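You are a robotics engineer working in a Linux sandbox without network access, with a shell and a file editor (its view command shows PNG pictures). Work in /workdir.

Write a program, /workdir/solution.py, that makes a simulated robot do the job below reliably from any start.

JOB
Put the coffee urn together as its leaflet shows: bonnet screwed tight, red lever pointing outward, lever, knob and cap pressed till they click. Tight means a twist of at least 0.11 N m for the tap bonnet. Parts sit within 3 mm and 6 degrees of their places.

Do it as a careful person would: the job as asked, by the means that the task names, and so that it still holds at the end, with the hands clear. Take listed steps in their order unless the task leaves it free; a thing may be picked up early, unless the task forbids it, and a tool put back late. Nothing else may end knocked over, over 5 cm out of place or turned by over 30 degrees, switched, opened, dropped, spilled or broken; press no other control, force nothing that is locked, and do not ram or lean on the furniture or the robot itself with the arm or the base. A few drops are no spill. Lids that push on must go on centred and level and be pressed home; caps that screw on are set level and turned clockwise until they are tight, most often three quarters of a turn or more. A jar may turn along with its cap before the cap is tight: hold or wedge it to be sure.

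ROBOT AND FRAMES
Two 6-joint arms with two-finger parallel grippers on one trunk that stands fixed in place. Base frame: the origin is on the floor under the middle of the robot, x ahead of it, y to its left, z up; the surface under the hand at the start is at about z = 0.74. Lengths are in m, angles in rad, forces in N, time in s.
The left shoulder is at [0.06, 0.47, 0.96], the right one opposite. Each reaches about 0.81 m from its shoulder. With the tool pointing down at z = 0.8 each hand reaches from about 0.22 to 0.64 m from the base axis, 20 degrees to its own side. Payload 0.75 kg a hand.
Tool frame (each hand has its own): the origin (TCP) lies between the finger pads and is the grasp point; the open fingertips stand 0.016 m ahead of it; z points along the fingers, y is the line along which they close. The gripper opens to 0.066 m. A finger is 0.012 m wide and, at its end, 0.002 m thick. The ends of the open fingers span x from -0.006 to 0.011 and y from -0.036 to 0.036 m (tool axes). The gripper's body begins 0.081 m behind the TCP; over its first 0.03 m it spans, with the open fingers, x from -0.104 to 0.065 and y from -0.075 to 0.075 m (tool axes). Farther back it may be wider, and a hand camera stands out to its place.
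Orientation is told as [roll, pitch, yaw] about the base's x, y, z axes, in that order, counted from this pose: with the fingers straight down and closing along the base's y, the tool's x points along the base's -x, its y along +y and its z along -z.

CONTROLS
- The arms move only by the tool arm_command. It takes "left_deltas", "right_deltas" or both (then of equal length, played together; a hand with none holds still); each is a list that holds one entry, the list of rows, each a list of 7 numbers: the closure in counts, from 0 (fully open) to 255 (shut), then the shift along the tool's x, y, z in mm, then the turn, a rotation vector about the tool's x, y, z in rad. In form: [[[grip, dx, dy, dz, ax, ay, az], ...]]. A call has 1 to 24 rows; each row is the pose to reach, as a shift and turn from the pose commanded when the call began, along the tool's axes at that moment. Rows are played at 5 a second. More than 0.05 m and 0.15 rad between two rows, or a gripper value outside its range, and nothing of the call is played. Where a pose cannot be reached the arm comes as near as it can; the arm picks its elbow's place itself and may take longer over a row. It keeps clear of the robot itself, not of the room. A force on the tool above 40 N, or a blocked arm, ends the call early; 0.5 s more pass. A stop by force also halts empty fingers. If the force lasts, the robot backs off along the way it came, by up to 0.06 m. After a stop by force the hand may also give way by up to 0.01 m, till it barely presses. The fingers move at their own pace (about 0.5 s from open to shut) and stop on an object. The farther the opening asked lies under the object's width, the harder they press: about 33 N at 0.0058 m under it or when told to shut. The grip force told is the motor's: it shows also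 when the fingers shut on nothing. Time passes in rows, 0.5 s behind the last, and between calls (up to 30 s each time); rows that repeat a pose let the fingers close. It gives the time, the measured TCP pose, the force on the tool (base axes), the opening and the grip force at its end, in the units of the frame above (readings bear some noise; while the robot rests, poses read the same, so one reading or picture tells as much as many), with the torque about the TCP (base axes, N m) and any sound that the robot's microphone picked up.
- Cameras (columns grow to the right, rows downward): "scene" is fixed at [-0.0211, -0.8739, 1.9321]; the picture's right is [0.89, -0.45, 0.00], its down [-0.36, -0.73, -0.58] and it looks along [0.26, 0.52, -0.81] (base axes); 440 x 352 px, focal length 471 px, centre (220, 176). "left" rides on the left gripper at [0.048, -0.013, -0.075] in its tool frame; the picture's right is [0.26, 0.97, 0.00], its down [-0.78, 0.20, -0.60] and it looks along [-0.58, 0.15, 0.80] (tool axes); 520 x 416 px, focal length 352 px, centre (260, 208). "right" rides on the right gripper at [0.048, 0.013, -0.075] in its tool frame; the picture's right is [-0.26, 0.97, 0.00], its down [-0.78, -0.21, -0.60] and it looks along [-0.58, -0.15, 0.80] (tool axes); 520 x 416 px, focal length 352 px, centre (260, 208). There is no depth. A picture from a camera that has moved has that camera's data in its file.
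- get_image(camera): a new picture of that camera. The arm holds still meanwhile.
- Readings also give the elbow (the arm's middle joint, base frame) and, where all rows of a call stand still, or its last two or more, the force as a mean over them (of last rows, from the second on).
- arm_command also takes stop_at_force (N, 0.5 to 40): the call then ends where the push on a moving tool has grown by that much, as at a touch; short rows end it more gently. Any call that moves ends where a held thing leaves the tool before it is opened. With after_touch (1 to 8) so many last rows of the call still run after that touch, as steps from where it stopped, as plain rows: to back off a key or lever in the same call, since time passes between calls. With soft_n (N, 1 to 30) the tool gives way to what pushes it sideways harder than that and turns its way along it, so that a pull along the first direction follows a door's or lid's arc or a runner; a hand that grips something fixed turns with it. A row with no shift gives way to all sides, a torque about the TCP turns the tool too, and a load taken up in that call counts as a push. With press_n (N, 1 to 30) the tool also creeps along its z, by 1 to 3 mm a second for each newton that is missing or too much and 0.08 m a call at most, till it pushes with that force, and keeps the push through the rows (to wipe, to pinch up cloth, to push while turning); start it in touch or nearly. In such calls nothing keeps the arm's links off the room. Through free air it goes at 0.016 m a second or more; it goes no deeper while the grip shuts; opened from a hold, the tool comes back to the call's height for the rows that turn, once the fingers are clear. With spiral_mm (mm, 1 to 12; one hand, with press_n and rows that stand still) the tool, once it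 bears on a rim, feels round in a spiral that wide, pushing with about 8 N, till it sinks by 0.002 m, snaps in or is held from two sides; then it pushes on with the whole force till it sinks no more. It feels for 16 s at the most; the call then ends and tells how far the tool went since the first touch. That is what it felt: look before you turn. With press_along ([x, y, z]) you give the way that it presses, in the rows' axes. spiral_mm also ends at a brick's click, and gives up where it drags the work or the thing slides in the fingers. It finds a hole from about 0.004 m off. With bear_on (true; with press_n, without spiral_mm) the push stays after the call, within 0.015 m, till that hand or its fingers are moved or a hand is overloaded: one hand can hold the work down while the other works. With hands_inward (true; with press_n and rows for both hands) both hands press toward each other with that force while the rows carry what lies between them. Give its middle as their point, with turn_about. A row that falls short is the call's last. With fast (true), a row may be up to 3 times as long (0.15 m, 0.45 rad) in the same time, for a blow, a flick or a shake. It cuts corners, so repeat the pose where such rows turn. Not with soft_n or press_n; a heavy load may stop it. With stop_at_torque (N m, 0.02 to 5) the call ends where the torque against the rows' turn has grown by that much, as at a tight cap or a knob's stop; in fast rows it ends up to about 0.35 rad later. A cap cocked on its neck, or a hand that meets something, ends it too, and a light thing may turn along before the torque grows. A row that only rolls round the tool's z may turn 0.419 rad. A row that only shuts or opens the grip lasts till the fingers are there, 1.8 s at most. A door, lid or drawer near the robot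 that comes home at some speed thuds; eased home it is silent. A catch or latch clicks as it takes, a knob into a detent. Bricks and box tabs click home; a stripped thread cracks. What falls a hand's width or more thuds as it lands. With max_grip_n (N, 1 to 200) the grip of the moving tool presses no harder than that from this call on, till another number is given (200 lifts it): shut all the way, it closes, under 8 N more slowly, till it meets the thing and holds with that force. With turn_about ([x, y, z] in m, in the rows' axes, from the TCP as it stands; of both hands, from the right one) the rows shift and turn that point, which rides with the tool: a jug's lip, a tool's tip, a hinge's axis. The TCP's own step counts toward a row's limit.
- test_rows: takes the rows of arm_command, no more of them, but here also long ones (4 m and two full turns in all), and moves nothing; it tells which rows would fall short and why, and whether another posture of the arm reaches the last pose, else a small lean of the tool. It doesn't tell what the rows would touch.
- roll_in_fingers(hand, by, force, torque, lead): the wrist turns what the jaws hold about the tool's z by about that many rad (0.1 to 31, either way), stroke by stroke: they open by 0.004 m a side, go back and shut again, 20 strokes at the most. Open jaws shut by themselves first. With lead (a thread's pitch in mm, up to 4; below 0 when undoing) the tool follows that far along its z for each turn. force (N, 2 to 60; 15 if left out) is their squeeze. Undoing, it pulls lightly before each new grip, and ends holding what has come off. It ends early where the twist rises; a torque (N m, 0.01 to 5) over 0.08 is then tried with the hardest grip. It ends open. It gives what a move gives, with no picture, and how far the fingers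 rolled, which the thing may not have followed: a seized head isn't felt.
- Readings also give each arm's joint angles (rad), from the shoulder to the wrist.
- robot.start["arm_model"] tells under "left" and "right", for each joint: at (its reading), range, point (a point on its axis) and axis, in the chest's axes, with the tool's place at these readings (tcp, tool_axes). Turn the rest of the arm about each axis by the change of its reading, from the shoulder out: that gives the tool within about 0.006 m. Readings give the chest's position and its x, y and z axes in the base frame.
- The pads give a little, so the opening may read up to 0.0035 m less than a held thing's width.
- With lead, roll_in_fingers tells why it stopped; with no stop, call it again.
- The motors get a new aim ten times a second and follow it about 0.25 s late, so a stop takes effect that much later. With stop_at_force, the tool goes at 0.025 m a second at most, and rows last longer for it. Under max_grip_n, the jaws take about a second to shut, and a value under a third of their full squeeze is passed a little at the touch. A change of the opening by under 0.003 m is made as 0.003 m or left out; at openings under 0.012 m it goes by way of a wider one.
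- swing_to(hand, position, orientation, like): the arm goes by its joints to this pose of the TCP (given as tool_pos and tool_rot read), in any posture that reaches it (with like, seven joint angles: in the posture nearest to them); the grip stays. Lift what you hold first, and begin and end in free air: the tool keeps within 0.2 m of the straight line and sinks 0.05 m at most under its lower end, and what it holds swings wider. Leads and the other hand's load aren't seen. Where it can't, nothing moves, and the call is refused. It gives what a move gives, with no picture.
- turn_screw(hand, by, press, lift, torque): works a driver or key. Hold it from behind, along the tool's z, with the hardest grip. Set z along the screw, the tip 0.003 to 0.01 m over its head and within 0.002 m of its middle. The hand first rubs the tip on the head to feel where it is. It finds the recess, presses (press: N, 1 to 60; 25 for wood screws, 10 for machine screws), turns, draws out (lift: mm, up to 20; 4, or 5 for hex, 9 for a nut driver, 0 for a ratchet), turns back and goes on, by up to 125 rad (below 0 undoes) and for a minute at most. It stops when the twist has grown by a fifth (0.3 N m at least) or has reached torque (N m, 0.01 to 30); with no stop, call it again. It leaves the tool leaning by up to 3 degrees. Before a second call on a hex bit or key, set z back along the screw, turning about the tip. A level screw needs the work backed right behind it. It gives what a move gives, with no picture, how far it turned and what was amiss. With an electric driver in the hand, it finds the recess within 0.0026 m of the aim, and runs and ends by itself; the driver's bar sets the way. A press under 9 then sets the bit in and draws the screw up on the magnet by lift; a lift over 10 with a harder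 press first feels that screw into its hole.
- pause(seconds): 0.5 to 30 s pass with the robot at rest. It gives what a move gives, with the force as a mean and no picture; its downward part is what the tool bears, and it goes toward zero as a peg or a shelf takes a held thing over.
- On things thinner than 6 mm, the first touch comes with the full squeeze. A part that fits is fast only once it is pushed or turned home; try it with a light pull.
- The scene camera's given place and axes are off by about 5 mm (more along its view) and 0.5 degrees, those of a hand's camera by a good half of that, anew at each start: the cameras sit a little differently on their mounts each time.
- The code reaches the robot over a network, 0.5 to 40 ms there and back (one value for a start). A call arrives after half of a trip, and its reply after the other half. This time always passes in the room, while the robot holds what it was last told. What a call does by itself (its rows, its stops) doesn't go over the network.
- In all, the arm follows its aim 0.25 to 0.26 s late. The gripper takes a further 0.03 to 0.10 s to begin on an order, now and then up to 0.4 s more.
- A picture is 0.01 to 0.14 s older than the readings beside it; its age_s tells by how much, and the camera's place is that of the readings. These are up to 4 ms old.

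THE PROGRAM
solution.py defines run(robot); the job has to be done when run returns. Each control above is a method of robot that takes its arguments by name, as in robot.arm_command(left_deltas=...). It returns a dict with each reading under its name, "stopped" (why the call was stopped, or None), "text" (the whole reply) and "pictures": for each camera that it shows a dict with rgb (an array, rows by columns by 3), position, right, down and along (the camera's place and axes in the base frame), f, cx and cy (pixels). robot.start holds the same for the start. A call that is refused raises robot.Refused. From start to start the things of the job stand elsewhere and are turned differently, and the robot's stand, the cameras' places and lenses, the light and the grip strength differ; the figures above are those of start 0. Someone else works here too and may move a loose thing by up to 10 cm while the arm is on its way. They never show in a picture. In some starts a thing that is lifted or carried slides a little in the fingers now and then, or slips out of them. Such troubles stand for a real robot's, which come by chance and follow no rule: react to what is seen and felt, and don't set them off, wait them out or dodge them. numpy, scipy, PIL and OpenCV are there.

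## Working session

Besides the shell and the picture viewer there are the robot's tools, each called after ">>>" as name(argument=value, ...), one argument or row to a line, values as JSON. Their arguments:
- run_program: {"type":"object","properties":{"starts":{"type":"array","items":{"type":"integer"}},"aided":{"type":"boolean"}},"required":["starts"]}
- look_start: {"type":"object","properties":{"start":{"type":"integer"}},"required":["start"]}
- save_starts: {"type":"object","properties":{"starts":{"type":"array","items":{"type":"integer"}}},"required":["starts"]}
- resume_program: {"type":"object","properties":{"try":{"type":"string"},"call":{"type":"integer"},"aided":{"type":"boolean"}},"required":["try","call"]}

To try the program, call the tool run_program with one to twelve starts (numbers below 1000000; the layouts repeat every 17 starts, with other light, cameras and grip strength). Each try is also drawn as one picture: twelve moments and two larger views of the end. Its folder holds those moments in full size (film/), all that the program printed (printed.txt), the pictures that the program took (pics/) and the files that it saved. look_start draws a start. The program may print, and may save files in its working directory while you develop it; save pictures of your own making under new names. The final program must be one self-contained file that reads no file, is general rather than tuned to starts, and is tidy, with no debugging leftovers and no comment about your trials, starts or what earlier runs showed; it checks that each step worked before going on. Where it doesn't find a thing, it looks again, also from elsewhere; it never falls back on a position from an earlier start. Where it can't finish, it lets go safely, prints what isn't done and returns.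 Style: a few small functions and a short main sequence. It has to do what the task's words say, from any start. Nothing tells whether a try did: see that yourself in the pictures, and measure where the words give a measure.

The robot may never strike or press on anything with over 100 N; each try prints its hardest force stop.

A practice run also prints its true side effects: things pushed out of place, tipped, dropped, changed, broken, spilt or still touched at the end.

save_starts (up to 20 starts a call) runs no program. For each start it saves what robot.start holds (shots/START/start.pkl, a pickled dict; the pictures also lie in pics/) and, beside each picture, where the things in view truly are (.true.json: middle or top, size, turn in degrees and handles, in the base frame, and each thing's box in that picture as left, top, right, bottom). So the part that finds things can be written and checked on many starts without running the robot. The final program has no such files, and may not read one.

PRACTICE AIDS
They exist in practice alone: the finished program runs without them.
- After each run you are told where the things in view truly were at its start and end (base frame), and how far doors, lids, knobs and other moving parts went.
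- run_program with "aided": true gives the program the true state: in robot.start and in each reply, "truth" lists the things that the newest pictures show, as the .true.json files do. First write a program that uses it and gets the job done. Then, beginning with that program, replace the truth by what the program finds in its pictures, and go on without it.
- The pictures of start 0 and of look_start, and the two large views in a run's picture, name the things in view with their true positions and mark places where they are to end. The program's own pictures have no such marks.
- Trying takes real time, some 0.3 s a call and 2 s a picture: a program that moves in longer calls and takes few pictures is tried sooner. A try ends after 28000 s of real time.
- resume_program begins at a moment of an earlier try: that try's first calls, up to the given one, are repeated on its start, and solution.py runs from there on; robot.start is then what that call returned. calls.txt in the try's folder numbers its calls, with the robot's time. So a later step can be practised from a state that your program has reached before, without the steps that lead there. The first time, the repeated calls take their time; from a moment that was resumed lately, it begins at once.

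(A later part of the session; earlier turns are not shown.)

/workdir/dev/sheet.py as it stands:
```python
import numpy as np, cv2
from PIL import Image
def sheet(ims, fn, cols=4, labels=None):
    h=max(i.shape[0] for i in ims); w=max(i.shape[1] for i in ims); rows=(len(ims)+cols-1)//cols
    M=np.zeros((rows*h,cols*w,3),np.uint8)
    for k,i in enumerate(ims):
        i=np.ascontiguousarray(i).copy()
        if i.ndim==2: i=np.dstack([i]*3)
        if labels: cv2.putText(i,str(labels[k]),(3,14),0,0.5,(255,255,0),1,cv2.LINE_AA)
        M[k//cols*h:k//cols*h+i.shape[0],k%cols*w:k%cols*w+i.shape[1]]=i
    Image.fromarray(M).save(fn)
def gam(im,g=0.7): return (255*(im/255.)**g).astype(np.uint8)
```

```bash
cd /workdir; cat src/f_find.py src/g_cell.py
```

```text
# ----------------------------------------------------------------- finding

STEEL, BLACK = (-0.1, 0.06, 0.08), (-1.3, 0.1, 0.06)
RED, RUST, CLEAR = (-1.0, 0.06, 1.1), (-1.3, -0.24, 0.83), (-0.1, 0.1, -0.02)
# Points of each part (mm) with the tints that show there. The parts are looked for in this order.
MARKS = {
    "lid": {(0, 0, 30): (-2.2, 0.22, 0.02), (0, 50, 15): STEEL, (0, -50, 15): STEEL},
    "basket": {(0, 30, 25): STEEL, (0, -30, 25): STEEL},
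    "spreader": {(0, 35, 3): STEEL, (0, -35, 3): STEEL},
    "pump": {(0, 0, 5): STEEL},
    "lever": {(0, 0, 14): RED, (32, 0, 14): RED},
    "seal": {(0, 0, 6): RUST, (0, 0, 20): RUST},
    "bonnet": {(0, 0, 14): BLACK},
    "plunger": {(0, 0, 14): STEEL, (0, 0, 52): BLACK},
    "cap": {(0, 0, 9): STEEL},
    "spring": {(0, 0, 8): (-0.7, 0.12, 0.06)},
    "knob": {(0, 0, 15): CLEAR},
    "tube": {(0, 0, height): (-0.3, 0.14, -0.03) for height in (40, 70, 100)},
}
GRID = 0.0025


class Search:
    """Looks for parts in a set of views. What has been found hides its pixels from later searches."""

    def __init__(self, views, trays, known=(), doubts=()):
        self.views, self.trays, self.doubts = views, trays, doubts
        self.tints = [cv2.blur(view.tints(), (4, 4)) for view in views]
        self.edges = [self.edge_maps(view) for view in views]
        self.open = [view.clear.copy() for view in views]
        for body in known:
            self.explain(body)

    @staticmethod
    def edge_maps(view):
        """For eight directions, how clearly an edge runs near each pixel."""
        pixels = np.dstack(np.meshgrid(np.arange(view.rgb.shape[1]), np.arange(view.rgb.shape[0])))
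        strengths = [view.edge_strength(pixels, rot_z(k * np.pi / 8)[:2, 0]) for k in range(8)]
        return np.array([cv2.dilate((s / (s + 4)).astype(np.float32), np.ones((3, 3))) for s in strengths])

    def explain(self, body):
        for view, mask in zip(self.views, self.open):
            for name, solid, frame in body.solids(SHAPES):
                points = frame.out(solid.outline(frame.into(view.camera.p), 0.005)[:, :3])
                if name != "tube" and view.camera.into(points)[:, 2].min() > 0.02:
                    for part in np.array_split(view.pixels(points[np.argsort(points[:, 2])]), 2 if name == "pump" else 1):
                        cv2.fillConvexPoly(mask, cv2.convexHull(part.round().astype(np.int32)), 0)

    def colour_match(self, marks, attitude, places):
        """For each view and place: whether the marks are in view, and how well their colours agree."""
        points = places[:, None] + attitude.out(np.array(list(marks)) * MM)
        wanted = np.array(list(marks.values()))
        leeway = [0.6, 0.08, 0.035] + np.abs(wanted[:, 2:]) * [0, 0.1, 0.2]
        shown, match = [], []
        for view, tints, mask in zip(self.views, self.tints, self.open):
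            pixels = view.pixels(points)
            shown.append(sample(mask, pixels).all((1, 2)))
            match.append(np.exp(-0.3 * (((sample(tints, pixels) - wanted) / leeway)**2).sum(2)).mean(1))
        return np.array(shown), np.array(match)

    def edge_match(self, body, shifts):
        """For each view and each small shift of the body: how much of its outline is in view, and how well it shows."""
        shown, match = np.zeros((2, len(self.views), len(shifts)))
        for k, (view, maps, mask) in enumerate(zip(self.views, self.edges, self.open)):
            points, tangents = body.edges(view, gap=5)
            pixels, normals = view.normals(points, tangents)
            if view.shows(pixels).any():
                some = slice(None, None, 1 + len(points) // 80)
                u, v = np.clip(view.pixels(points[some] + shifts[:, None]).round().astype(int), 0, np.array(mask.shape[::-1]) - 1).T
                direction = np.round(bearing(normals[some].T) / np.pi * 8).astype(int)[:, None] % 8
                shown[k], match[k] = mask[v, u].mean(0), (mask[v, u] * maps[direction, v, u]).sum(0) / (mask[v, u].sum(0) + 3)
        return shown, match

    def best(self, body, attitudes, places, marks=None):
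        """The score and pose of the likeliest place and attitude for the body."""
        trials = []
        for attitude in attitudes:
            colour = np.ones(len(places))
            if marks:
                colour = pooled(*self.colour_match(marks, attitude, places))
            for tile in tiles(places, colour > 0.35):
                trials.append((colour[tile].max(), attitude, places[tile], colour[tile]))
        scores = [(0.0, None)]
        for _, attitude, spots, colour in sorted(trials, key=lambda trial: -trial[0])[:250]:
            body.pose = attitude + spots.mean(0)
            score = pooled(*self.edge_match(body, spots - spots.mean(0))) * np.sqrt(colour)
            score -= 0.05 * sum(norm((spots - place)[:, :2]) < 0.025 for name, place in self.doubts if name == body.name)
            scores.append((score.max(), attitude + spots[score.argmax()]))
        return max(scores, key=lambda entry: entry[0])

    def part(self, name, low, high, kinds):
        body, propped = Body(name, Pose()), UP * (0.008 if name == "spreader" else 0)
        poses = [pose + propped for kind in kinds for pose in attitudes(name, kind)]
        score, body.pose = self.best(body, poses, ground(self.trays, low, high, GRID), MARKS[name])
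        return score, body

    def part_at(self, name, pose):
        body = Body(name, pose)
        shifts = np.mgrid[-4:5, -4:5, :1].reshape(3, -1).T * 2 * MM
        score, body.pose = self.best(body, [pose + -body.middle], body.middle + shifts)
        return score, body

    def urn(self, pieces, low, high):
        pot = Body("pot", Pose())
        score, pose = self.best(pot, [Pose()], ground([], low, high, GRID)[::2])
        urn = Body("urn", pose, pieces)
        turns = [Pose(R=rot_z(yaw)) for yaw in np.radians(np.arange(120, 240, 1.5))]
        second, urn.pose = self.best(urn.only(("tap", "gauge")), turns, pose.p[None])
        return min(score, second), urn


def pooled(shown, match):
    """The mean over the views that show a place, with a little doubt where these are few."""
    return (shown * match).sum(0) / (shown.sum(0) + 0.4)


def tiles(places, chosen):
    """The indices of the chosen places, in groups that lie close together."""
    index = np.flatnonzero(chosen)
    keys = (places[index, :2] // 0.05) @ [1, 1000]
    return [index[keys == key] for key in np.unique(keys)]


# ------------------------------------------------------------------- scene

PARKED = (0.27, 0.42, 1.08, -0.8, 0.5)
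SURVEY = [(0.38, 0.16, 1.03, -2.0, -0.5), (0.28, 0.20, 1.03, -0.3, -0.4), (0.32, 0.04, 1.03, 1.2, -0.3), (0.50, 0.10, 1.03, 1.6, -0.5),
          (0.50, 0.22, 1.03, 1.4, -0.4), (0.36, 0.25, 1.02, 0.9, 0.2), (0.43, 0.46, 1.01, 0.3, -0.4), (0.52, 0.39, 1.02, -1.1, -0.4),
          (0.25, 0.52, 1.02, -1.5, -0.4), (0.33, 0.28, 1.02, -0.9, 0.15)]
HALVES = {"right": ((0.18, -0.7), (0.74, 0.06)), "left": ((0.18, -0.06), (0.74, 0.66))}
LEFT_TRAY_PARTS = ("lid", "spreader", "knob")
TUBE_HOLDER = np.array([35, -85, 4]) * MM


def station(arm, x, y, z, heading=0.0, tilt=0.0):
    """A pose given for the left arm, mirrored for the right one."""
    return hand_pose((x, arm.side * y, z), arm.side * heading, tilt)


class Cell:
    """The two arms and what is known about the things on the table."""

    def __init__(self, robot):
        self.arms = [Arm(robot, "right"), Arm(robot, "left")]
        self.bodies = {}
        self.pieces = {piece: Pose() for piece in ("pot", "handles", "tap", "gauge")}
        self.surveys = 0
        self.job = None  # the part that is on its way to the urn or has not passed its check there yet
        self.put_aside = None  # the part that was last put down for another try
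        self.doubts = []  # names of parts and places at which they have been tried for

    @property
    def urn(self):
        return self.bodies["urn"]

    @property
    def things(self):
        return list(self.bodies.values())

    def other(self, arm):
        return self.arms[arm is self.arms[0]]

    def obstacles(self, arm):
        return Obstacles([body for body in self.things if body is not arm.held])

    def travel(self, arm, goal):
        """Takes the hand to its goal. Before it comes near the urn, the other hand's camera looks whether that is in its place."""
        other, end = self.other(arm), arm.joints(goal)
        if not (arm.steadying or other.steadying):
            self.park(other)
            if norm((goal.p - self.urn.pose.p)[:2]) < 0.22 < norm((arm.pose.p - self.urn.pose.p)[:2]):
                self.go(arm, raised(arm, end, np.clip(1.02 - goal.p[2], 0.02, 0.1)))
                self.watch(other)
        self.go(arm, end)

    def go(self, arm, end):
        for q in way_to(arm, end, self.obstacles(arm)):
            arm.swing(q)

    def park(self, arm):
        goal = station(arm, *PARKED)
        if norm(arm.pose.p - goal.p) > 0.03:
            self.go(arm, arm.joints(goal))

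    def watch(self, arm):
        """Makes sure, with the parked hand's camera, that the urn still stands in its place."""
        arm.open()
        urn = self.urn.only(self.pieces)
        guesses = [(urn.pose, spread(sideways, 4 * MM, 0.01, 0.05), handicap) for sideways, handicap in ((6 * MM, 0), (40 * MM, 0.1))]
        refit_among(urn, [arm.look()], [], guesses)
        if norm(urn.pose.p - self.urn.pose.p) > 0.028:
            raise Trouble("the urn has been moved")

    def reachable(self, arm, pose, posture):
        q = arm.joints(pose)
        return joint_room(q) > 0 and np.abs(q - posture).max() < 1.2 and self.obstacles(arm).room(arm, q, arm.width) > 1.5


def survey(arm, offset):
    """Looks over the arm's half of the table and calibrates the arm on the way. Returns the views and the tray."""
    views = []
    arm.open()
    for x, y, z, heading, tilt in SURVEY:
        arm.swing(arm.joints(station(arm, x, y, z, heading + offset, tilt)))
        views.append(arm.look())
    arm.swing(arm.joints(station(arm, *PARKED)))
    calibrate_mount(arm, views)
    calibrate_colour(arm, views)
    for view in views:
        view.place()
        view.mask_fingers()
    return views, Body(f"{arm.name} tray", calibrate_arm(arm, views))


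def confirm_part(name, searches, poses):
    """The part, if it shows clearly in one of these poses."""
    found = [searches["left" if pose.p[1] > 0 else "right"].part_at(name, pose) for pose in poses]
    return max([(0.38, None), *found], key=lambda entry: entry[0])[1]


def find_part(name, searches):
    """Looks where the part belongs first. Another place or a lying part has to match clearly better."""
    near, far = ("left", "right") if name in LEFT_TRAY_PARTS else ("right", "left")
    standing, fallen = ["standing"], ["lying", "inverted"]
    best = 0.12, None
    for side, kinds, handicap in ((near, standing, 0), (near, fallen, 0.06), (far, standing, 0.04), (far, fallen, 0.08)):
        if best[0] < 0.4:
            score, body = searches[side].part(name, *HALVES[side], kinds)
            best = max(best, (score - handicap, body), key=lambda entry: entry[0])
    return best[1]


def find_things(cell, views, trays):
    """Finds the urn, then the loose parts that are where they are expected, then the others."""
    expected = {name: [cell.bodies[name].pose] if name in cell.bodies else [] for name in MARKS}
    expected["tube"].append(Pose(trays[0].pose.out(TUBE_HOLDER)))
    everywhere = views["right"] + views["left"]
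    score, urn = Search(everywhere, trays).urn(cell.pieces, (0.33, -0.25), (0.7, 0.25))
    if score < 0.2:
        raise Trouble("the urn is not in view")
    cell.bodies = {body.name: body for body in (*trays, urn)}
    searches = {side: Search(views[side], trays, [urn], cell.doubts) for side in views}
    for everywhere_else, name in itertools.product((False, True), MARKS):
        if name not in cell.pieces and name not in cell.bodies:
            part = find_part(name, searches) if everywhere_else else confirm_part(name, searches, expected[name])
            if part:
                cell.bodies[name] = part
                for search in searches.values():
                    search.explain(part)
    for part in cell.things[3:]:
        close = sorted(everywhere, key=lambda view: norm(view.camera.p - part.pose.p) + (not view.shows(view.pixels(part.pose.p))))
        locate(part, close[:3], cell.things, 2 * MM)


def locate(part, views, others, leeway):
    """Refits a loose part. Unless it looks clearly askew, it is taken to rest as it was thought to."""
    turn = 0.1 if part.name == "lever" or part.fallen else 0.01
    lean = 0.1 if part.name == "lever" else 0.01
    steady, askew, far = spread(leeway, 0.5 * leeway, lean, turn), spread(leeway, 0.7 * leeway, 0.1, turn), spread(2.5 * leeway, 2 * leeway, lean, turn)
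    guesses = [(part.pose, steady, 0), (part.pose, askew, 0.05), (part.pose, far, 0.05)]
    refit_among(part, views, others, guesses + swivelled(part, UP, steady))


def swivelled(part, axis, doubt):
    """Further guesses for the lever, which easily swivels about its hub."""
    angles = np.radians([-4, 4, -8, 8, -13, 13, -19, 19, -26, 26, -34, 34]) if FITS[part.name].keyed else []
    return [(Pose(part.pose.p, rot(angle * axis) @ part.pose.R), doubt, 0.04) for angle in angles]


def take_stock(cell):
    """Surveys the whole table, each time from somewhat other angles."""
    offset, views, trays = 0.25 * np.sin(2 * cell.surveys), {}, []
    cell.surveys += 1
    for arm in cell.arms:
        views[arm.name], tray = survey(arm, offset)
        trays.append(tray)
    find_things(cell, views, trays)
```

```bash
cd /workdir; cat src/h_moves.py
```

```text
# ------------------------------------------------------------------- moves

FAINT, PLAIN = 0.28, 0.42  # outlines that show this well may be, or surely are, the thing sought


def aside(cell, arm, hand, posture):
    """Hand poses to both sides of this one, as far as the arm can take them."""
    poses = []
    for sign in (1, -1):
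        tries = [hand + sign * sideways * hand.R[:, 1] for sideways in (0.03, 0.02, 0.01)]
        poses.append(next((pose for pose in tries if cell.reachable(arm, pose, posture)), hand))
    return poses


def clarity(body, views, others):
    """How well the body shows, with allowance for the faint outline of glass."""
    return match(body, views, others) * {"knob": 1.3, "tube": 1.2}.get(body.name, 1)


def expect(body, views, others, least=FAINT):
    if clarity(body, views, others) < least:
        raise Trouble(f"the {body.name} is not where it was")


def vantage(cell, arms, point, distance):
    """The handiest arm and hand pose whose camera sees the point from this distance, between the fingertips."""
    obstacles, found = Obstacles(cell.things), []
    for arm, heading, tilt in itertools.product(arms, HEADINGS, (0, 0.3, 0.5, 0.75, 1)):
        hand = hand_pose(point, heading, tilt) @ Pose(-arm.mount.out(distance * np.array([0, -0.15, 1])))
        sight = np.linspace((hand @ arm.mount).p, point, 12)[:-3]
        found.append((strain(arm, [hand], 0.066, obstacles) + tilt + 3 * (obstacles.distance(sight).min() < 0), arm, hand))
    cost, arm, hand = min(found, key=lambda entry: entry[0])
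    if cost == np.inf:
        raise Trouble("no camera gets near enough")
    return arm, hand


def look_around(cell, arm, hand, posture):
    """Two views, from both sides of this pose."""
    arm.open()
    first, second = aside(cell, arm, hand, posture)
    cell.travel(arm, first)
    view = arm.look()
    arm.glide(second)
    return [view, arm.look()]


def examine(cell, part):
    """Looks closely at a loose part to tell which way up it rests. Returns how well it shows."""
    middle = part.middle
    arm, hand = vantage(cell, cell.arms, middle, 0.15 + 0.8 * SHAPES[part.name][0].top)
    views = look_around(cell, arm, hand, arm.joints(hand))
    spot, doubt = ground(cell.things, middle, middle + 0.001, 1)[0], spread(5 * MM, 2.5 * MM, 0.06, 0.12)
    guesses = [(pose + spot, doubt, 0) for kind in ("standing", "lying", "inverted") for pose in attitudes(part.name, kind)]
    refit_among(part, views, cell.things, [(part.pose, doubt, 0), *guesses], convincing=1)
    return clarity(part, views, cell.things)


def grip(arm, part, fit):
    arm.close(fit.squeeze)
    if not (0.6 if part.name in ("seal", "spring") else 0.85) * fit.width - 2 < arm.width / MM < fit.width + 3:
        arm.open(opening(fit))
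        raise Trouble(f"the fingers missed the {part.name}")
    arm.held, arm.in_hand, arm.taken_from = part, arm.pose.inv() @ part.pose, part.pose
    arm.in_hand.p[1] -= arm.in_hand.out(np.array([fit.offset, 0, fit.hold]) * MM)[1]


def release(arm, width):
    arm.held = None
    arm.open(width)
    arm.glide(stand_off(arm.pose))


def pick(cell, part, route):
    """Looks at the part from two places on the way down, grips it and lifts it."""
    arm, views = route.arm, []
    arm.clicked = False

    def look(leeway, least):
        views.append(arm.look())
        locate(part, views, cell.things, leeway)
        expect(part, views[-1:], cell.things, least)
        return part.pose @ route.grasp

    arm.open(opening(route.fit))
    hand = part.pose @ route.grasp
    posture = arm.joints(hand)
    above = behind(hand) if cell.reachable(arm, behind(hand), posture) else stand_off(hand)
    cell.travel(arm, max(aside(cell, arm, above, posture), key=lambda pose: norm(pose.p - above.p)))
    hand = look(3 * MM, 0.8 * FAINT)
    arm.glide(stand_off(hand, 0.9), stand_off(hand, 0.3))
    arm.settle(look(1.5 * MM, 0.65 * FAINT), 0.0012)
    grip(arm, part, route.fit)
    arm.glide(arm.pose + 0.04 * UP)


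def check_hold(arm, view, others=()):
    """Finds how the held part sits between the fingers, where it may have slid or swung."""
    part, tool = arm.held, arm.pose
    if part.name == "spring":  # its coils give no clear outline between the fingers
        return
    across, closing, along = tool.R.T
    swing = np.r_[np.cross(closing, part.pose.p - tool.out(FINGERTIP - [0, 0, 0.004])), closing]
    narrow = spread(0.4 * MM, MM, 0.005, 0.05) + scatter(0.015 * swing, np.r_[MM * closing, 0, 0, 0])
    wide = narrow + scatter(0.08 * swing, np.r_[3 * MM * across, 0, 0, 0], np.r_[3 * MM * along, 0, 0, 0])
    if part.name == "seal":
        part.pinch = closing @ part.pose.R * np.sqrt(max(0, 0.95 - arm.width / (FITS["seal"].width * MM)))
    refit_among(part, [view], others, [(part.pose, narrow, 0), (part.pose, wide, 0.05), *swivelled(part, part.pose.axis, wide)])
    arm.in_hand, part.pinch = tool.inv() @ part.pose, np.zeros(3)


def scatter(*twists):
    return sum(np.outer(twist, twist) for twist in twists)


def lower(arm, goal, step=0.003):
    """Lowers the hand toward its goal until something stops it."""
    heights = [arm.pose.p[2] - goal.p[2]]
    while heights[-1] > 0.001 and (len(heights) < 3 or heights[-3] - heights[-1] > 0.5 * step):
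        arm.glide(goal + max(heights[-1] - step, 0) * UP)
        heights.append(arm.pose.p[2] - goal.p[2])


def push(arm, goal, force):
    """Bears down with this force at the fingertips, keeping the hand above its goal."""
    hand = goal + max(arm.pose.p[2] - goal.p[2] - 0.0015, 0) * UP
    q = arm.joints(hand)
    aim = arm.order(q, arm.joints(hand + -0.003 * UP) - q, np.r_[force, np.cross(hand.R @ FINGERTIP, force)])
    arm.play([(arm.aim + aim) / 2, aim, aim])


def drive(arm, goal, most, brace=np.zeros(3), creep=0.007):
    """Pushes toward the goal, harder while nothing gives, until a click or the force `most`, or until the hand creeps aside.
    Hard pushes lean along `brace`."""
    force, correction, start = 2.0, np.zeros(3), arm.pose.p
    for _ in range(40):
        if arm.clicked or arm.reply["stopped"] or arm.pose.p[2] < goal.p[2] + 0.001 or norm((arm.pose.p - start)[:2]) > creep:
            break
        before = arm.pose.p[2]
        push(arm, goal + correction, -force * UP + 0.45 * max(force - 8, 0) * brace)
        gained = (before - arm.pose.p[2]) / MM
        if force >= most and gained < 0.7:
            break
        force = np.clip(force + max(3 - 1.5 * gained, -3), 0, most)
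        correction = 0.7 * correction + 0.5 * (goal.p - arm.pose.p) * [1, 1, 0]
    arm.ease()


def set_down(cell, arm, rest):
    """Puts the held part on the table in this pose."""
    cell.travel(arm, (rest + 0.04 * UP) @ arm.in_hand.inv())
    check_hold(arm, arm.look())
    arm.settle((rest + 0.006 * UP) @ arm.in_hand.inv())
    lower(arm, (rest + -0.004 * UP) @ arm.in_hand.inv())
    arm.ease()
    arm.held.pose = rest + (arm.held.pose.p - rest.p) * [1, 1, 0]
    release(arm, arm.width + 0.017)


def set_aside(cell, arm):
    """Puts the held part on the handiest free spot, the same way up as it was taken."""
    part, obstacles = arm.held, cell.obstacles(arm)
    arm.glide(arm.pose_at(raised(arm, arm.q, max(0.02, TABLE + FITS[part.name].arrive * MM - part.pose.p[2]))))

    def cost(rest):
        hand = rest @ arm.in_hand.inv() + 0.003 * UP
        return strain(arm, [hand, *lifting(hand)], arm.width + 0.017, obstacles)

    poses = [resting(part.name, rot_z(yaw) @ arm.taken_from.R) for yaw in HEADINGS]
    rests = [pose + spot for spot in itertools.islice(free_spots(part, cell.urn, cell.things), 12) for pose in poses]
    if not rests or cost(min(rests, key=cost)) == np.inf:
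        raise Trouble(f"there is no place for the {part.name}")
    set_down(cell, arm, min(rests, key=cost))
    cell.job, cell.put_aside = None, part


def scout(cell, arm, hand, posture, guides, parts=()):
    """Measures the urn and some of its pieces from a little behind this pose of the hand. Returns these pieces, the rest and the views."""
    urn = cell.urn
    arm.open()
    poses = [back(hand, share) for share in (1, 1.4, 1.9, 2.5, 0) for back in (behind, stand_off)]
    hand = next((pose for pose in poses if cell.reachable(arm, pose, posture)), None)
    if hand is None:
        raise Trouble(f"the {arm.name} arm cannot look at the urn")
    views = look_around(cell, arm, hand, posture)
    urn.covariance = spread(4.5 * MM, 2.5 * MM, 0.003, 0.015)
    refit(urn, views, parts, together=True)
    expect(urn, views, parts)
    site, rest = urn.only(guides), urn.only(set(urn.pieces) - set(guides))
    site.covariance = spread(2.5 * MM, 2 * MM, 0.0005, 0.0005)
    refit(site, views, [rest, *parts], together=True)
    return site, rest, views


def fingertips_on(cell, arms, point):
    """The handiest arm and pose for bearing down on a point with the fingertips. The pose is None where there is none."""
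    obstacles = Obstacles([body for body in cell.things if all(body is not arm.held for arm in arms)])

    def cost(arm, hand):
        stretched = np.exp((JOINT_LOW[2] - arm.joints(hand)[2]) / 0.3)
        return strain(arm, [hand + 0.004 * UP, stand_off(hand)], 0.016, obstacles) + 2 * (hand.lean - np.pi)**2 + 5 * stretched

    hands = [hand_pose(point, heading, tilt) @ Pose((-0.007, 0, -0.016)) for heading in HEADINGS for tilt in np.arange(0.15, 1, 0.15)]
    arm, hand = min(itertools.product(arms, hands), key=lambda way: cost(*way))
    return arm, hand if cost(arm, hand) < np.inf else None


@contextlib.contextmanager
def steadied(cell, arm):
    """Keeps the urn from tipping: this hand bears on the handle opposite the gauge. Gives the force that the gauge can then take."""
    urn, before = cell.urn, cell.urn.pose
    _, hand = fingertips_on(cell, [arm], before.out(HANDLE))
    if hand is None:
        yield 19
        return
    arm.steadying = True
    try:
        scout(cell, arm, hand, arm.joints(hand), ("pot",))
        hand = urn.pose @ before.inv() @ hand
        arm.open(0.016)
        arm.glide(hand + 0.008 * UP)
        lower(arm, hand + -0.008 * UP)
        for force in (5, 10):
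            push(arm, hand + -0.008 * UP, -force * UP)
        yield 30
    finally:
        urn.pose, arm.steadying = before, False
        arm.ease()
        arm.glide(arm.pose + 0.01 * UP, stand_off(arm.pose))
        cell.park(arm)
```

```bash
cd /workdir; cat src/i_steps.py src/j_main.py
```

```text
# ------------------------------------------------------------------- steps

class Job:
    """A part on its way to its place, which is measured by the arm that takes it there."""

    def __init__(self, cell, part, route):
        self.cell, self.part, self.route = cell, part, route
        self.name, self.arm, self.fit = part.name, route.arm, FITS[part.name]
        self.engaged, self.fastened, self.twists = False, False, []
        self.site = self.rest = None

    def measure(self, part_is_there):
        """Looks at the part's place from both sides. Returns the views."""
        fit, self.site = self.fit, self.cell.urn
        top = max(frame.p[2] + solid.top for _, solid, frame in self.site.only(fit.guides).solids(SHAPES))
        height, parts = (top - TABLE) / MM - fit.hold, []
        if part_is_there:
            self.part.pose = self.place(fit.seat)
            height, parts = max(height, fit.seat), [self.part]
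        hand, posture = self.place(height) @ self.route.grasp, self.arm.joints(self.place(fit.seat + fit.drop) @ self.route.grasp)
        if part_is_there and self.name == "lid":  # from close by, the lid would hide the whole pot
            hand = vantage(self.cell, [self.arm], self.place(200).p, 0.22)[1]
            posture = self.arm.joints(hand)
        self.site, self.rest, views = scout(self.cell, self.arm, hand, posture, fit.guides, parts)
        return views

    def place(self, height):
        return self.site.pose @ self.fit.at(height) @ self.route.turn

    def hand(self, height):
        return self.place(height) @ self.arm.in_hand.inv()

    @property
    def height(self):
        return self.site.pose.into(self.part.pose.p)[2] / MM

    @property
    def deepest(self):
        return self.hand(self.fit.seat + self.fit.drop - (6 if self.name in CLICKING else 4))

    @property
    def brace(self):
        """A push on the tap leans toward the pot, so that the urn stays on its feet."""
        return -self.site.pose.R[:, 0] * (self.fit.site == TAP)

    @property
    def swivel(self):
        """By how much a part that has to point one way misses it, as a share of what is allowed."""
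        return self.fit.keyed * abs((self.place(0).inv() @ self.part.pose).yaw) / ALLOWED_ANGLE

    @property
    def error(self):
        """The part's largest error as a share of what is allowed. It cannot really be under its seat."""
        error = self.place(self.fit.seat).inv() @ self.part.pose
        error.p[2] *= 1 if error.p[2] > 0 else 0.3
        return max(norm(error.p) / ALLOWED_SHIFT, error.lean / ALLOWED_ANGLE, self.swivel)

    def glance(self, view):
        self.site.covariance = spread(1.2 * MM, 0.8 * MM, 0.0005, 0.0005)
        refit(self.site, [view], [self.rest, self.part])


def bring(job):
    """Carries the part over its place and makes sure that the hand can go on from there."""
    arm, others = job.arm, [job.site, job.rest]
    job.cell.travel(arm, job.hand(job.fit.arrive))
    view = arm.look()
    check_hold(arm, view, others)
    if job.fit.keyed:
        expect(job.part, [view], others)
    q = arm.joints(job.hand(job.fit.seat + job.fit.drop))
    if joint_room(q) < -0.05 or Obstacles(others).room(arm, q, arm.width) < 0.3:
        raise Trouble(f"the {job.name} has shifted in the fingers")


def engage(job):
    """Lowers the part into its place. Where it catches, the hand looks again, then tries around that place."""
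    arm, fit, measured = job.arm, job.fit, job.site.pose
    for attempt in range(8):
        arm.settle(job.hand(fit.entry + 6))
        if attempt < 2 and job.name != "pump":  # the pump does not stand out against the inside of the pot
            view = arm.look()
            check_hold(arm, view, [job.site, job.rest])
            if fit.site != POT or job.name == "knob":
                job.glance(view)
            measured = job.site.pose
        elif attempt:
            job.site.pose = measured + fit.search * MM * rot_z(attempt * np.pi / 3)[:, 0]
        arm.settle(job.hand(fit.entry + 3))
        lower(arm, job.deepest)
        job.engaged = job.height < fit.entry + (3 if job.name == "seal" else -3)
        if job.engaged:
            return
    raise Trouble(f"the {job.name} does not go in")


def set_on_thread(job):
    """Makes sure that the bonnet rests level on its thread, and not on the plunger's collar just above it."""
    arm, thread = job.arm, job.fit.seat + job.fit.drop
    for _ in range(7):
        if job.height < thread + 3.5 and job.part.pose.lean < 0.08:
            return
        arm.settle(job.hand(thread + 10))
        check_hold(arm, arm.look(), [job.site, job.rest])
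        arm.settle(job.hand(thread + 7))
        lower(arm, job.deepest)
    raise Trouble("the bonnet does not get down to its thread")


def stroke(job, hand, start, end, press):
    """Turns the hand about the part's axis. Returns the twist against it, from the motors' torque and the wrist's lag."""
    arm, q, aims = job.arm, job.arm.q, []
    for angle in np.linspace(start, end, 9)[1:]:
        before, q = q, arm.joints(hand.turned(angle, job.place(0).p))
        aims.append(arm.order(q, q - before, np.r_[-press * UP, 0, 0, 0]))
    arm.play(aims + aims[-1:] * 3)
    arm.check()
    lag = wrap(arm.pose.yaw - hand.yaw - end)
    return (arm.reply[f"{arm.name}_wrist_torque"][2] + JOINT_STIFFNESS[5] * lag) / 2


def follow(job, height):
    """Looks how far the bonnet has come down and where the urn has crept meanwhile. Returns whether the bonnet stands straight."""
    part, urn = job.part, job.cell.urn
    part.pose, part.covariance = job.place(height), spread(2 * MM, MM, 0.003, 0.003)
    if refit(part, [job.arm.look()], [job.site, job.rest]) < 0.36:
        return False
    creep = (part.pose.p - job.place(job.height).p) * [1, 1, 0]
    sideways = creep @ urn.pose.R[:, 1]
    for body in (job.site, job.rest, urn):
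        body.pose = body.pose.turned(0.7 * sideways / (TAP[0] * MM), job.place(0).p) + creep
    return True


def screw(job):
    """Turns the bonnet clockwise, stroke by stroke, until it is down and twice takes well over the twist that was asked.
    The twist rises and falls as the fingers pass the ribs, so the last strokes end at two different angles."""
    set_on_thread(job)
    arm, fit, start, height, blocked = job.arm, job.fit, 0.0, job.height, []
    hand = job.hand(height)
    for count in range(38):
        down = height < fit.seat + 2.5
        end = -SCREW_STROKE / (2 if down and count % 2 else 1)
        job.twists.append(stroke(job, hand, start, end, 5 if height > fit.seat + 4 else 1))
        fingers_slid = arm.width / MM < fit.width - 2
        blocked.append(fingers_slid or job.twists[-1] > np.median(job.twists[:20]) + 1.4 * TIGHT)
        job.fastened = down and sum(blocked[-5:]) >= 2
        arm.ease()
        if job.fastened:
            return
        arm.held, start = None, SCREW_STROKE
        arm.open(opening(fit))
        stroke(job, hand, end, start, 0)
        if not follow(job, height):
            return
        height = max(fit.seat, (height + job.height) / 2)
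        hand = job.place(height) @ job.route.grasp
        arm.settle(hand.turned(start, job.place(0).p), 0.0012)
        grip(arm, job.part, fit)


def push_home(job):
    arm, cell = job.arm, job.cell
    if job.name == "seal":
        with steadied(cell, cell.other(arm)) as most:
            arm.close(30)
            drive(arm, job.deepest, min(most, job.fit.press))
    elif not arm.clicked and job.name != "spring":
        drive(arm, job.deepest, job.fit.press, job.brace)
    if arm.width > 0.003 and (job.fit.site == GAUGE or job.fit.keyed):
        arm.settle(job.hand(job.height), 0.0012)


def secure(job):
    """Brings an engaged part home and lets go of it."""
    try:
        (screw if job.name == "bonnet" else push_home)(job)
    finally:
        if job.name in CLICKING:
            job.fastened = job.arm.clicked
        release(job.arm, opening(job.fit))


def tamp(job, force):
    """Presses on the part's top with the fingertips until it clicks."""
    cell, part, top = job.cell, job.part, UP * SHAPES[job.name][0].top
    arm, hand = fingertips_on(cell, [job.arm] if job.fit.site == GAUGE else cell.arms, part.pose.out(top))
    if hand is None:
        raise Trouble(f"the {job.name} cannot be pressed")
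    before = part.pose
    site, rest, views = scout(cell, arm, hand, arm.joints(hand), job.fit.guides, [part])
    part.pose, part.covariance = site.pose @ job.site.pose.inv() @ before, spread(MM, MM, 0.01, 0.02)
    refit(part, views, [site, rest])
    hand, arm.clicked = hand + (part.pose.out(top) - before.out(top)), False
    arm.open(0.004)
    arm.glide(stand_off(hand, 0.6))
    arm.settle(hand + 0.005 * UP)
    with steadied(cell, cell.other(arm)) if job.fit.site == GAUGE else contextlib.nullcontext(force) as most:
        lower(arm, hand + -0.008 * UP)
        drive(arm, hand + -0.008 * UP, min(force, most), job.brace, creep=0.0042)
        job.fastened = arm.clicked
        arm.glide(arm.pose + 0.01 * UP, stand_off(hand))


def find_on_urn(job):
    """Measures the part where it was left, be it home, high or askew. Returns whether it is there at all."""
    part, fit = job.part, job.fit
    job.cell.bodies[job.name] = part
    views = job.measure(part_is_there=True)
    seat, askew = job.place(fit.seat), spread(1.5 * MM, 3 * MM, 0.06, 0.15)
    cocked = [(fit.seat + 2, 0.2), (fit.entry - 4, 0.2), (fit.entry - 4, 0.45)]
    guesses = [(seat, spread(0.5 * MM, 1.5 * MM, 0.01, 0.08), 0)]
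    guesses += [(job.place(height), askew, 0.05) for height in np.arange(fit.seat + 3, fit.entry + 4, 8)]
    guesses += [(job.place(height) @ Pose(R=rot(lean * rot_z(heading)[:, 0])), askew, 0.1) for height, lean in cocked for heading in HEADINGS[::4]]
    guesses += [(seat @ Pose(R=rot_z(yaw)), askew, 0.05) for yaw in HEADINGS[1:] if fit.keyed]
    refit_among(part, views, [job.site, job.rest], guesses)
    return match(part, views, [job.site, job.rest]) > FAINT


def work_loose(job):
    """A lever that has clicked in cannot be turned: this takes it off again, with a light pull and a twist to and fro."""
    arm, hand = job.arm, job.arm.pose
    for angle in (0.04, -0.04, 0.07, -0.07, 0.11, -0.11):
        if arm.clicked:
            arm.glide(hand.turned(angle, job.part.pose.p) + 0.004 * UP)
    job.fastened = arm.clicked


def grip_again(job):
    """Takes hold of a part that does not sit right, and sets it in anew unless it is stuck in its place."""
    arm, part, width = job.arm, job.part, opening(job.fit)
    hand = part.pose @ job.route.grasp
    if strain(arm, [hand], width, job.cell.obstacles(arm)) == np.inf:
        hand = Pose(hand.out(FINGERTIP), (job.place(0) @ job.route.grasp).R) @ Pose(-FINGERTIP)
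    entered = job.height < job.fit.entry - 1
    stuck = entered and (job.name == "bonnet" or job.name == "seal" and part.pose.lean < 0.12)
    arm.clicked = job.fastened and job.name in CLICKING
    arm.open(width)
    job.cell.travel(arm, stand_off(hand))
    arm.settle(hand, 0.0012)
    grip(arm, part, job.fit)
    if job.swivel > 0.5:
        work_loose(job)
    if not (stuck or job.fastened):
        engage(job)


def fetch(cell, part):
    """Takes a loose part to its place, by way of a spot on the table where it needs another grip."""
    cell.bodies[part.name], cell.job = part, None
    for _ in range(8):
        route, fallen = plan(cell.arms, part, cell.urn, cell.things), part.fallen
        if not route.spot:
            break
        pick(cell, part, route)
        set_down(cell, route.arm, route.spot)
        if fallen and examine(cell, part) < FAINT:
            raise Trouble(f"the {part.name} has rolled away")
    else:
        raise Trouble(f"the {part.name} cannot be brought into a good grip")
    job = Job(cell, part, route)
    job.measure(part_is_there=False)
    pick(cell, part, route)
    cell.job = job
    bring(job)
    engage(job)


def find_again(cell, name):
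    """After a mishap: the part where it lies loose, or None when it is on the urn."""
    best, parts, job = (FAINT, None), (cell.put_aside, cell.bodies.get(name)), cell.job
    if job and job.engaged and find_on_urn(job):
        return None
    cell.put_aside = None
    for part in parts:
        if part and part.name == name and best[0] < PLAIN:
            cell.bodies[name] = part
            cell.doubts.append((name, part.middle))
            best = max(best, (examine(cell, part), part), key=lambda entry: entry[0])
    if best[0] < PLAIN and job and not job.engaged and find_on_urn(job):
        return None
    if best[1] is None:
        raise Trouble(f"the {name} was not found")
    return best[1]


def fit_part(cell, name, again):
    part = find_again(cell, name) if again or name not in cell.bodies else cell.bodies[name]
    if part:
        fetch(cell, part)
        secure(cell.job)
    job = cell.job
    for attempt in range(5):
        if not find_on_urn(job):
            raise Trouble(f"the {name} is not on the urn")
        loose = name in (*CLICKING, "bonnet") and not job.fastened
        if job.error < (job.fit.share if attempt < 2 else 1) and not loose:
            cell.pieces[name], cell.job = job.fit.at(job.fit.seat), None
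            del cell.bodies[name]
            return
        if loose and name in CLICKING and job.error < 1.7 and job.swivel < 0.5 and attempt % 2 == 0:
            tamp(job, 22 + 2 * attempt)
        else:
            grip_again(job)
            secure(job)
    raise Trouble(f"the {name} does not sit right")


# -------------------------------------------------------------------- main

def clear_hands(cell):
    """Puts down what is still held and takes both arms out of the way."""
    for arm in cell.arms:
        arm.ease()
        if arm.held:
            set_aside(cell, arm)
        elif arm.pose.p[2] < TABLE + 0.25:
            arm.glide(stand_off(arm.pose))
    for arm in cell.arms:
        cell.park(arm)


def let_go(arm):
    """The last resort for a part that cannot be put aside: the hand lowers it where it is."""
    with contextlib.suppress(Trouble, arm.robot.Refused):
        lower(arm, arm.pose + (TABLE - arm.held.pose.p[2]) * UP)
    if arm.held:
        release(arm, arm.width + 0.017)


def run(robot):
    cell, todo, troubles = Cell(robot), list(FITS), 0
    stocked = False
    while todo and troubles < 8:
        try:
            if not stocked:
                clear_hands(cell)
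                take_stock(cell)
                stocked = True
            fit_part(cell, todo[0], again=troubles > 0)
            todo.pop(0)
            troubles = 0
        except (Trouble, robot.Refused, ValueError) as trouble:
            print(f"{todo[0]}: {trouble}")
            stocked, troubles = False, troubles + 1
    try:
        clear_hands(cell)
    except (Trouble, robot.Refused) as trouble:
        print(trouble)
        for arm in cell.arms:
            if arm.held:
                let_go(arm)
    print(f"Not done: {', '.join(todo)}." if todo else "The urn is assembled.")
```

```bash
cd /workdir/dev; cat pv.py; for s in 161 164 165 166; do echo == $s; ls ../runs/031_start$s | head -20; cat ../runs/031_start$s/printed.txt; done; cat t47.py; cat /tmp/lev.py
```

```text
# pv.py RUN t0 t1 | RUN n k k ..: list / show the program's own pictures (survey pictures left out)
import sys,glob,cv2,json,numpy as np
from sheet import *
d=sorted(glob.glob(f'/workdir/runs/{sys.argv[1]}*'))[-1]
T=[(float(l.split()[1]),int(l.split()[0])) for l in open(d+'/calls.txt') if 'get_image' in l]
F=[f for n,f in sorted((int(f.split('/')[-1].split('_')[0]),f) for f in glob.glob(d+'/pics/*.png')) if n]
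P=[(k,f,json.load(open(f[:-3]+'json'))) for k,f in enumerate(F)]
if sys.argv[2]=='n': S=[p for p in P if str(p[0]) in sys.argv[3:]]
else: S=[p for p in P if float(sys.argv[2])<=T[p[0]][0]<=float(sys.argv[3]) and p[2]['position'][2]<1.045]
print(' '.join(f"{n}{f.split('_')[-1][0]}@{T[n][0]:.0f}#{T[n][1]}" for n,f,j in S))
if len(S)<=24:
    size=520 if len(S)<=3 else 390 if len(S)<=12 else 260
    sheet([cv2.resize(gam(cv2.imread(f)[::-1,::-1,::-1].copy()),(size,size*4//5),interpolation=cv2.INTER_AREA) for n,f,j in S],'/workdir/view/a.png',min(len(S),1560//size),[f"{n}{f.split('_')[-1][0]} {T[n][0]:.0f}s" for n,f,j in S])
== 161
calls.txt
film
film.png
pics
printed.txt
solution.py
The urn is assembled.
== 164
calls.txt
film
film.png
pics
printed.txt
solution.py
spreader: the spreader does not sit right
The urn is assembled.
== 165
calls.txt
film
film.png
pics
printed.txt
solution.py
seal: the seal is not where it was
seal: the right arm has no clear way
seal: the urn is not where it was
The urn is assembled.
== 166
calls.txt
film
film.png
pics
printed.txt
solution.py
seal: the fingers missed the seal
seal: the fingers missed the seal
seal: the fingers missed the seal
seal: the seal slipped out of the fingers
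seal: the fingers missed the seal
seal: the fingers missed the seal
seal: the seal slipped out of the fingers
seal: the seal slipped out of the fingers
Not done: seal, tube, cap, pump, basket, spreader, lid, knob.
# seal pushes: height left and sideways offset along the hand's heading, per push
from rl import *
import re
for d in sorted(sum((glob.glob(f'/workdir/runs/{r}*/trace.txt') for r in sys.argv[1:]),[])):
    txt=open(d).read()
    if '== seal' not in txt: continue
    b=txt[txt.index('== seal'):txt.index('== tube') if '== tube' in txt else None];out=[]
    for l in b.split('\n'):
        m=re.match(r'  push r (\d+) left \[\s*(\S+)\s+(\S+)\s+(\S+)\].*w(\S+)',l)
        if m: out.append(f"{m[1]}:{float(m[4]):.0f}({float(m[2]):.0f},{float(m[3]):.0f})")
        elif l.startswith(' route') and 'None' in l: out.append('t'+l.split()[4])
        elif l.startswith(' engaged'): out.append(l.split()[1])
        elif l.startswith('  hold err'): out.append('e'+','.join(f'{float(x):.0f}' for x in re.findall(r'-?\d+\.\d',l)[:3])+'L'+l.split('lean ')[1].split()[0])
        elif l.startswith(' INSPECT'): out.append('=>'+l.split()[3]+'/tilt'+re.findall(r'tilt (\d+)',l)[0]+'\n     ')
    print(d.split('/')[-2][-3:],' '.join(out).rstrip())
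import glob,re,sys
name=sys.argv[1]
for d in sorted(sum((glob.glob(f'/workdir/runs/{r}_*') for r in sys.argv[2:]),[])):
    L=[l.rstrip() for l in open(d+'/trace.txt') if '  fit' not in l];on=False;out=[];p=[]
    def flush():
        if p: out.append('P'+'>'.join(f'{a}:{b}' for a,b in ([p[0]]+p[-2:] if len(p)>2 else p)));p.clear()
    for l in L:
        if l.startswith('=='): on=l.split()[1]==name; flush()
        if not on: continue
        m=re.match(r'  push (\w) (\d+) left \[\s*(\S+)\s+(\S+)\s+(\S+)\]',l)
        if m: p.append((m[2],m[5]));continue
        if 'TEXT' in l and 'snap' in l: out.append('SNAP');continue
        flush()
        if l.startswith(' route'): out.append(' '.join(l.split()[1:5]))
        elif l.startswith(' INSPECT'): out.append('I('+l.split()[3]+' '+' '.join(re.findall(r'TRUE v\d+ d(\[.*?\]) tilt (\d+) yaw (\S+)',l)[0])+')')
        elif l.startswith((' TAMP',' AGAIN')): out.append(l.strip())
        elif l.startswith(' grip'): out.append(l.split()[2])
        elif l.startswith(' engaged'): out.append(l.split()[1])
        elif not l.startswith((' ','==','STOCK')): out.append('!!'+l[:40])
    print(d[-11:],' '.join(out)[:420])
```

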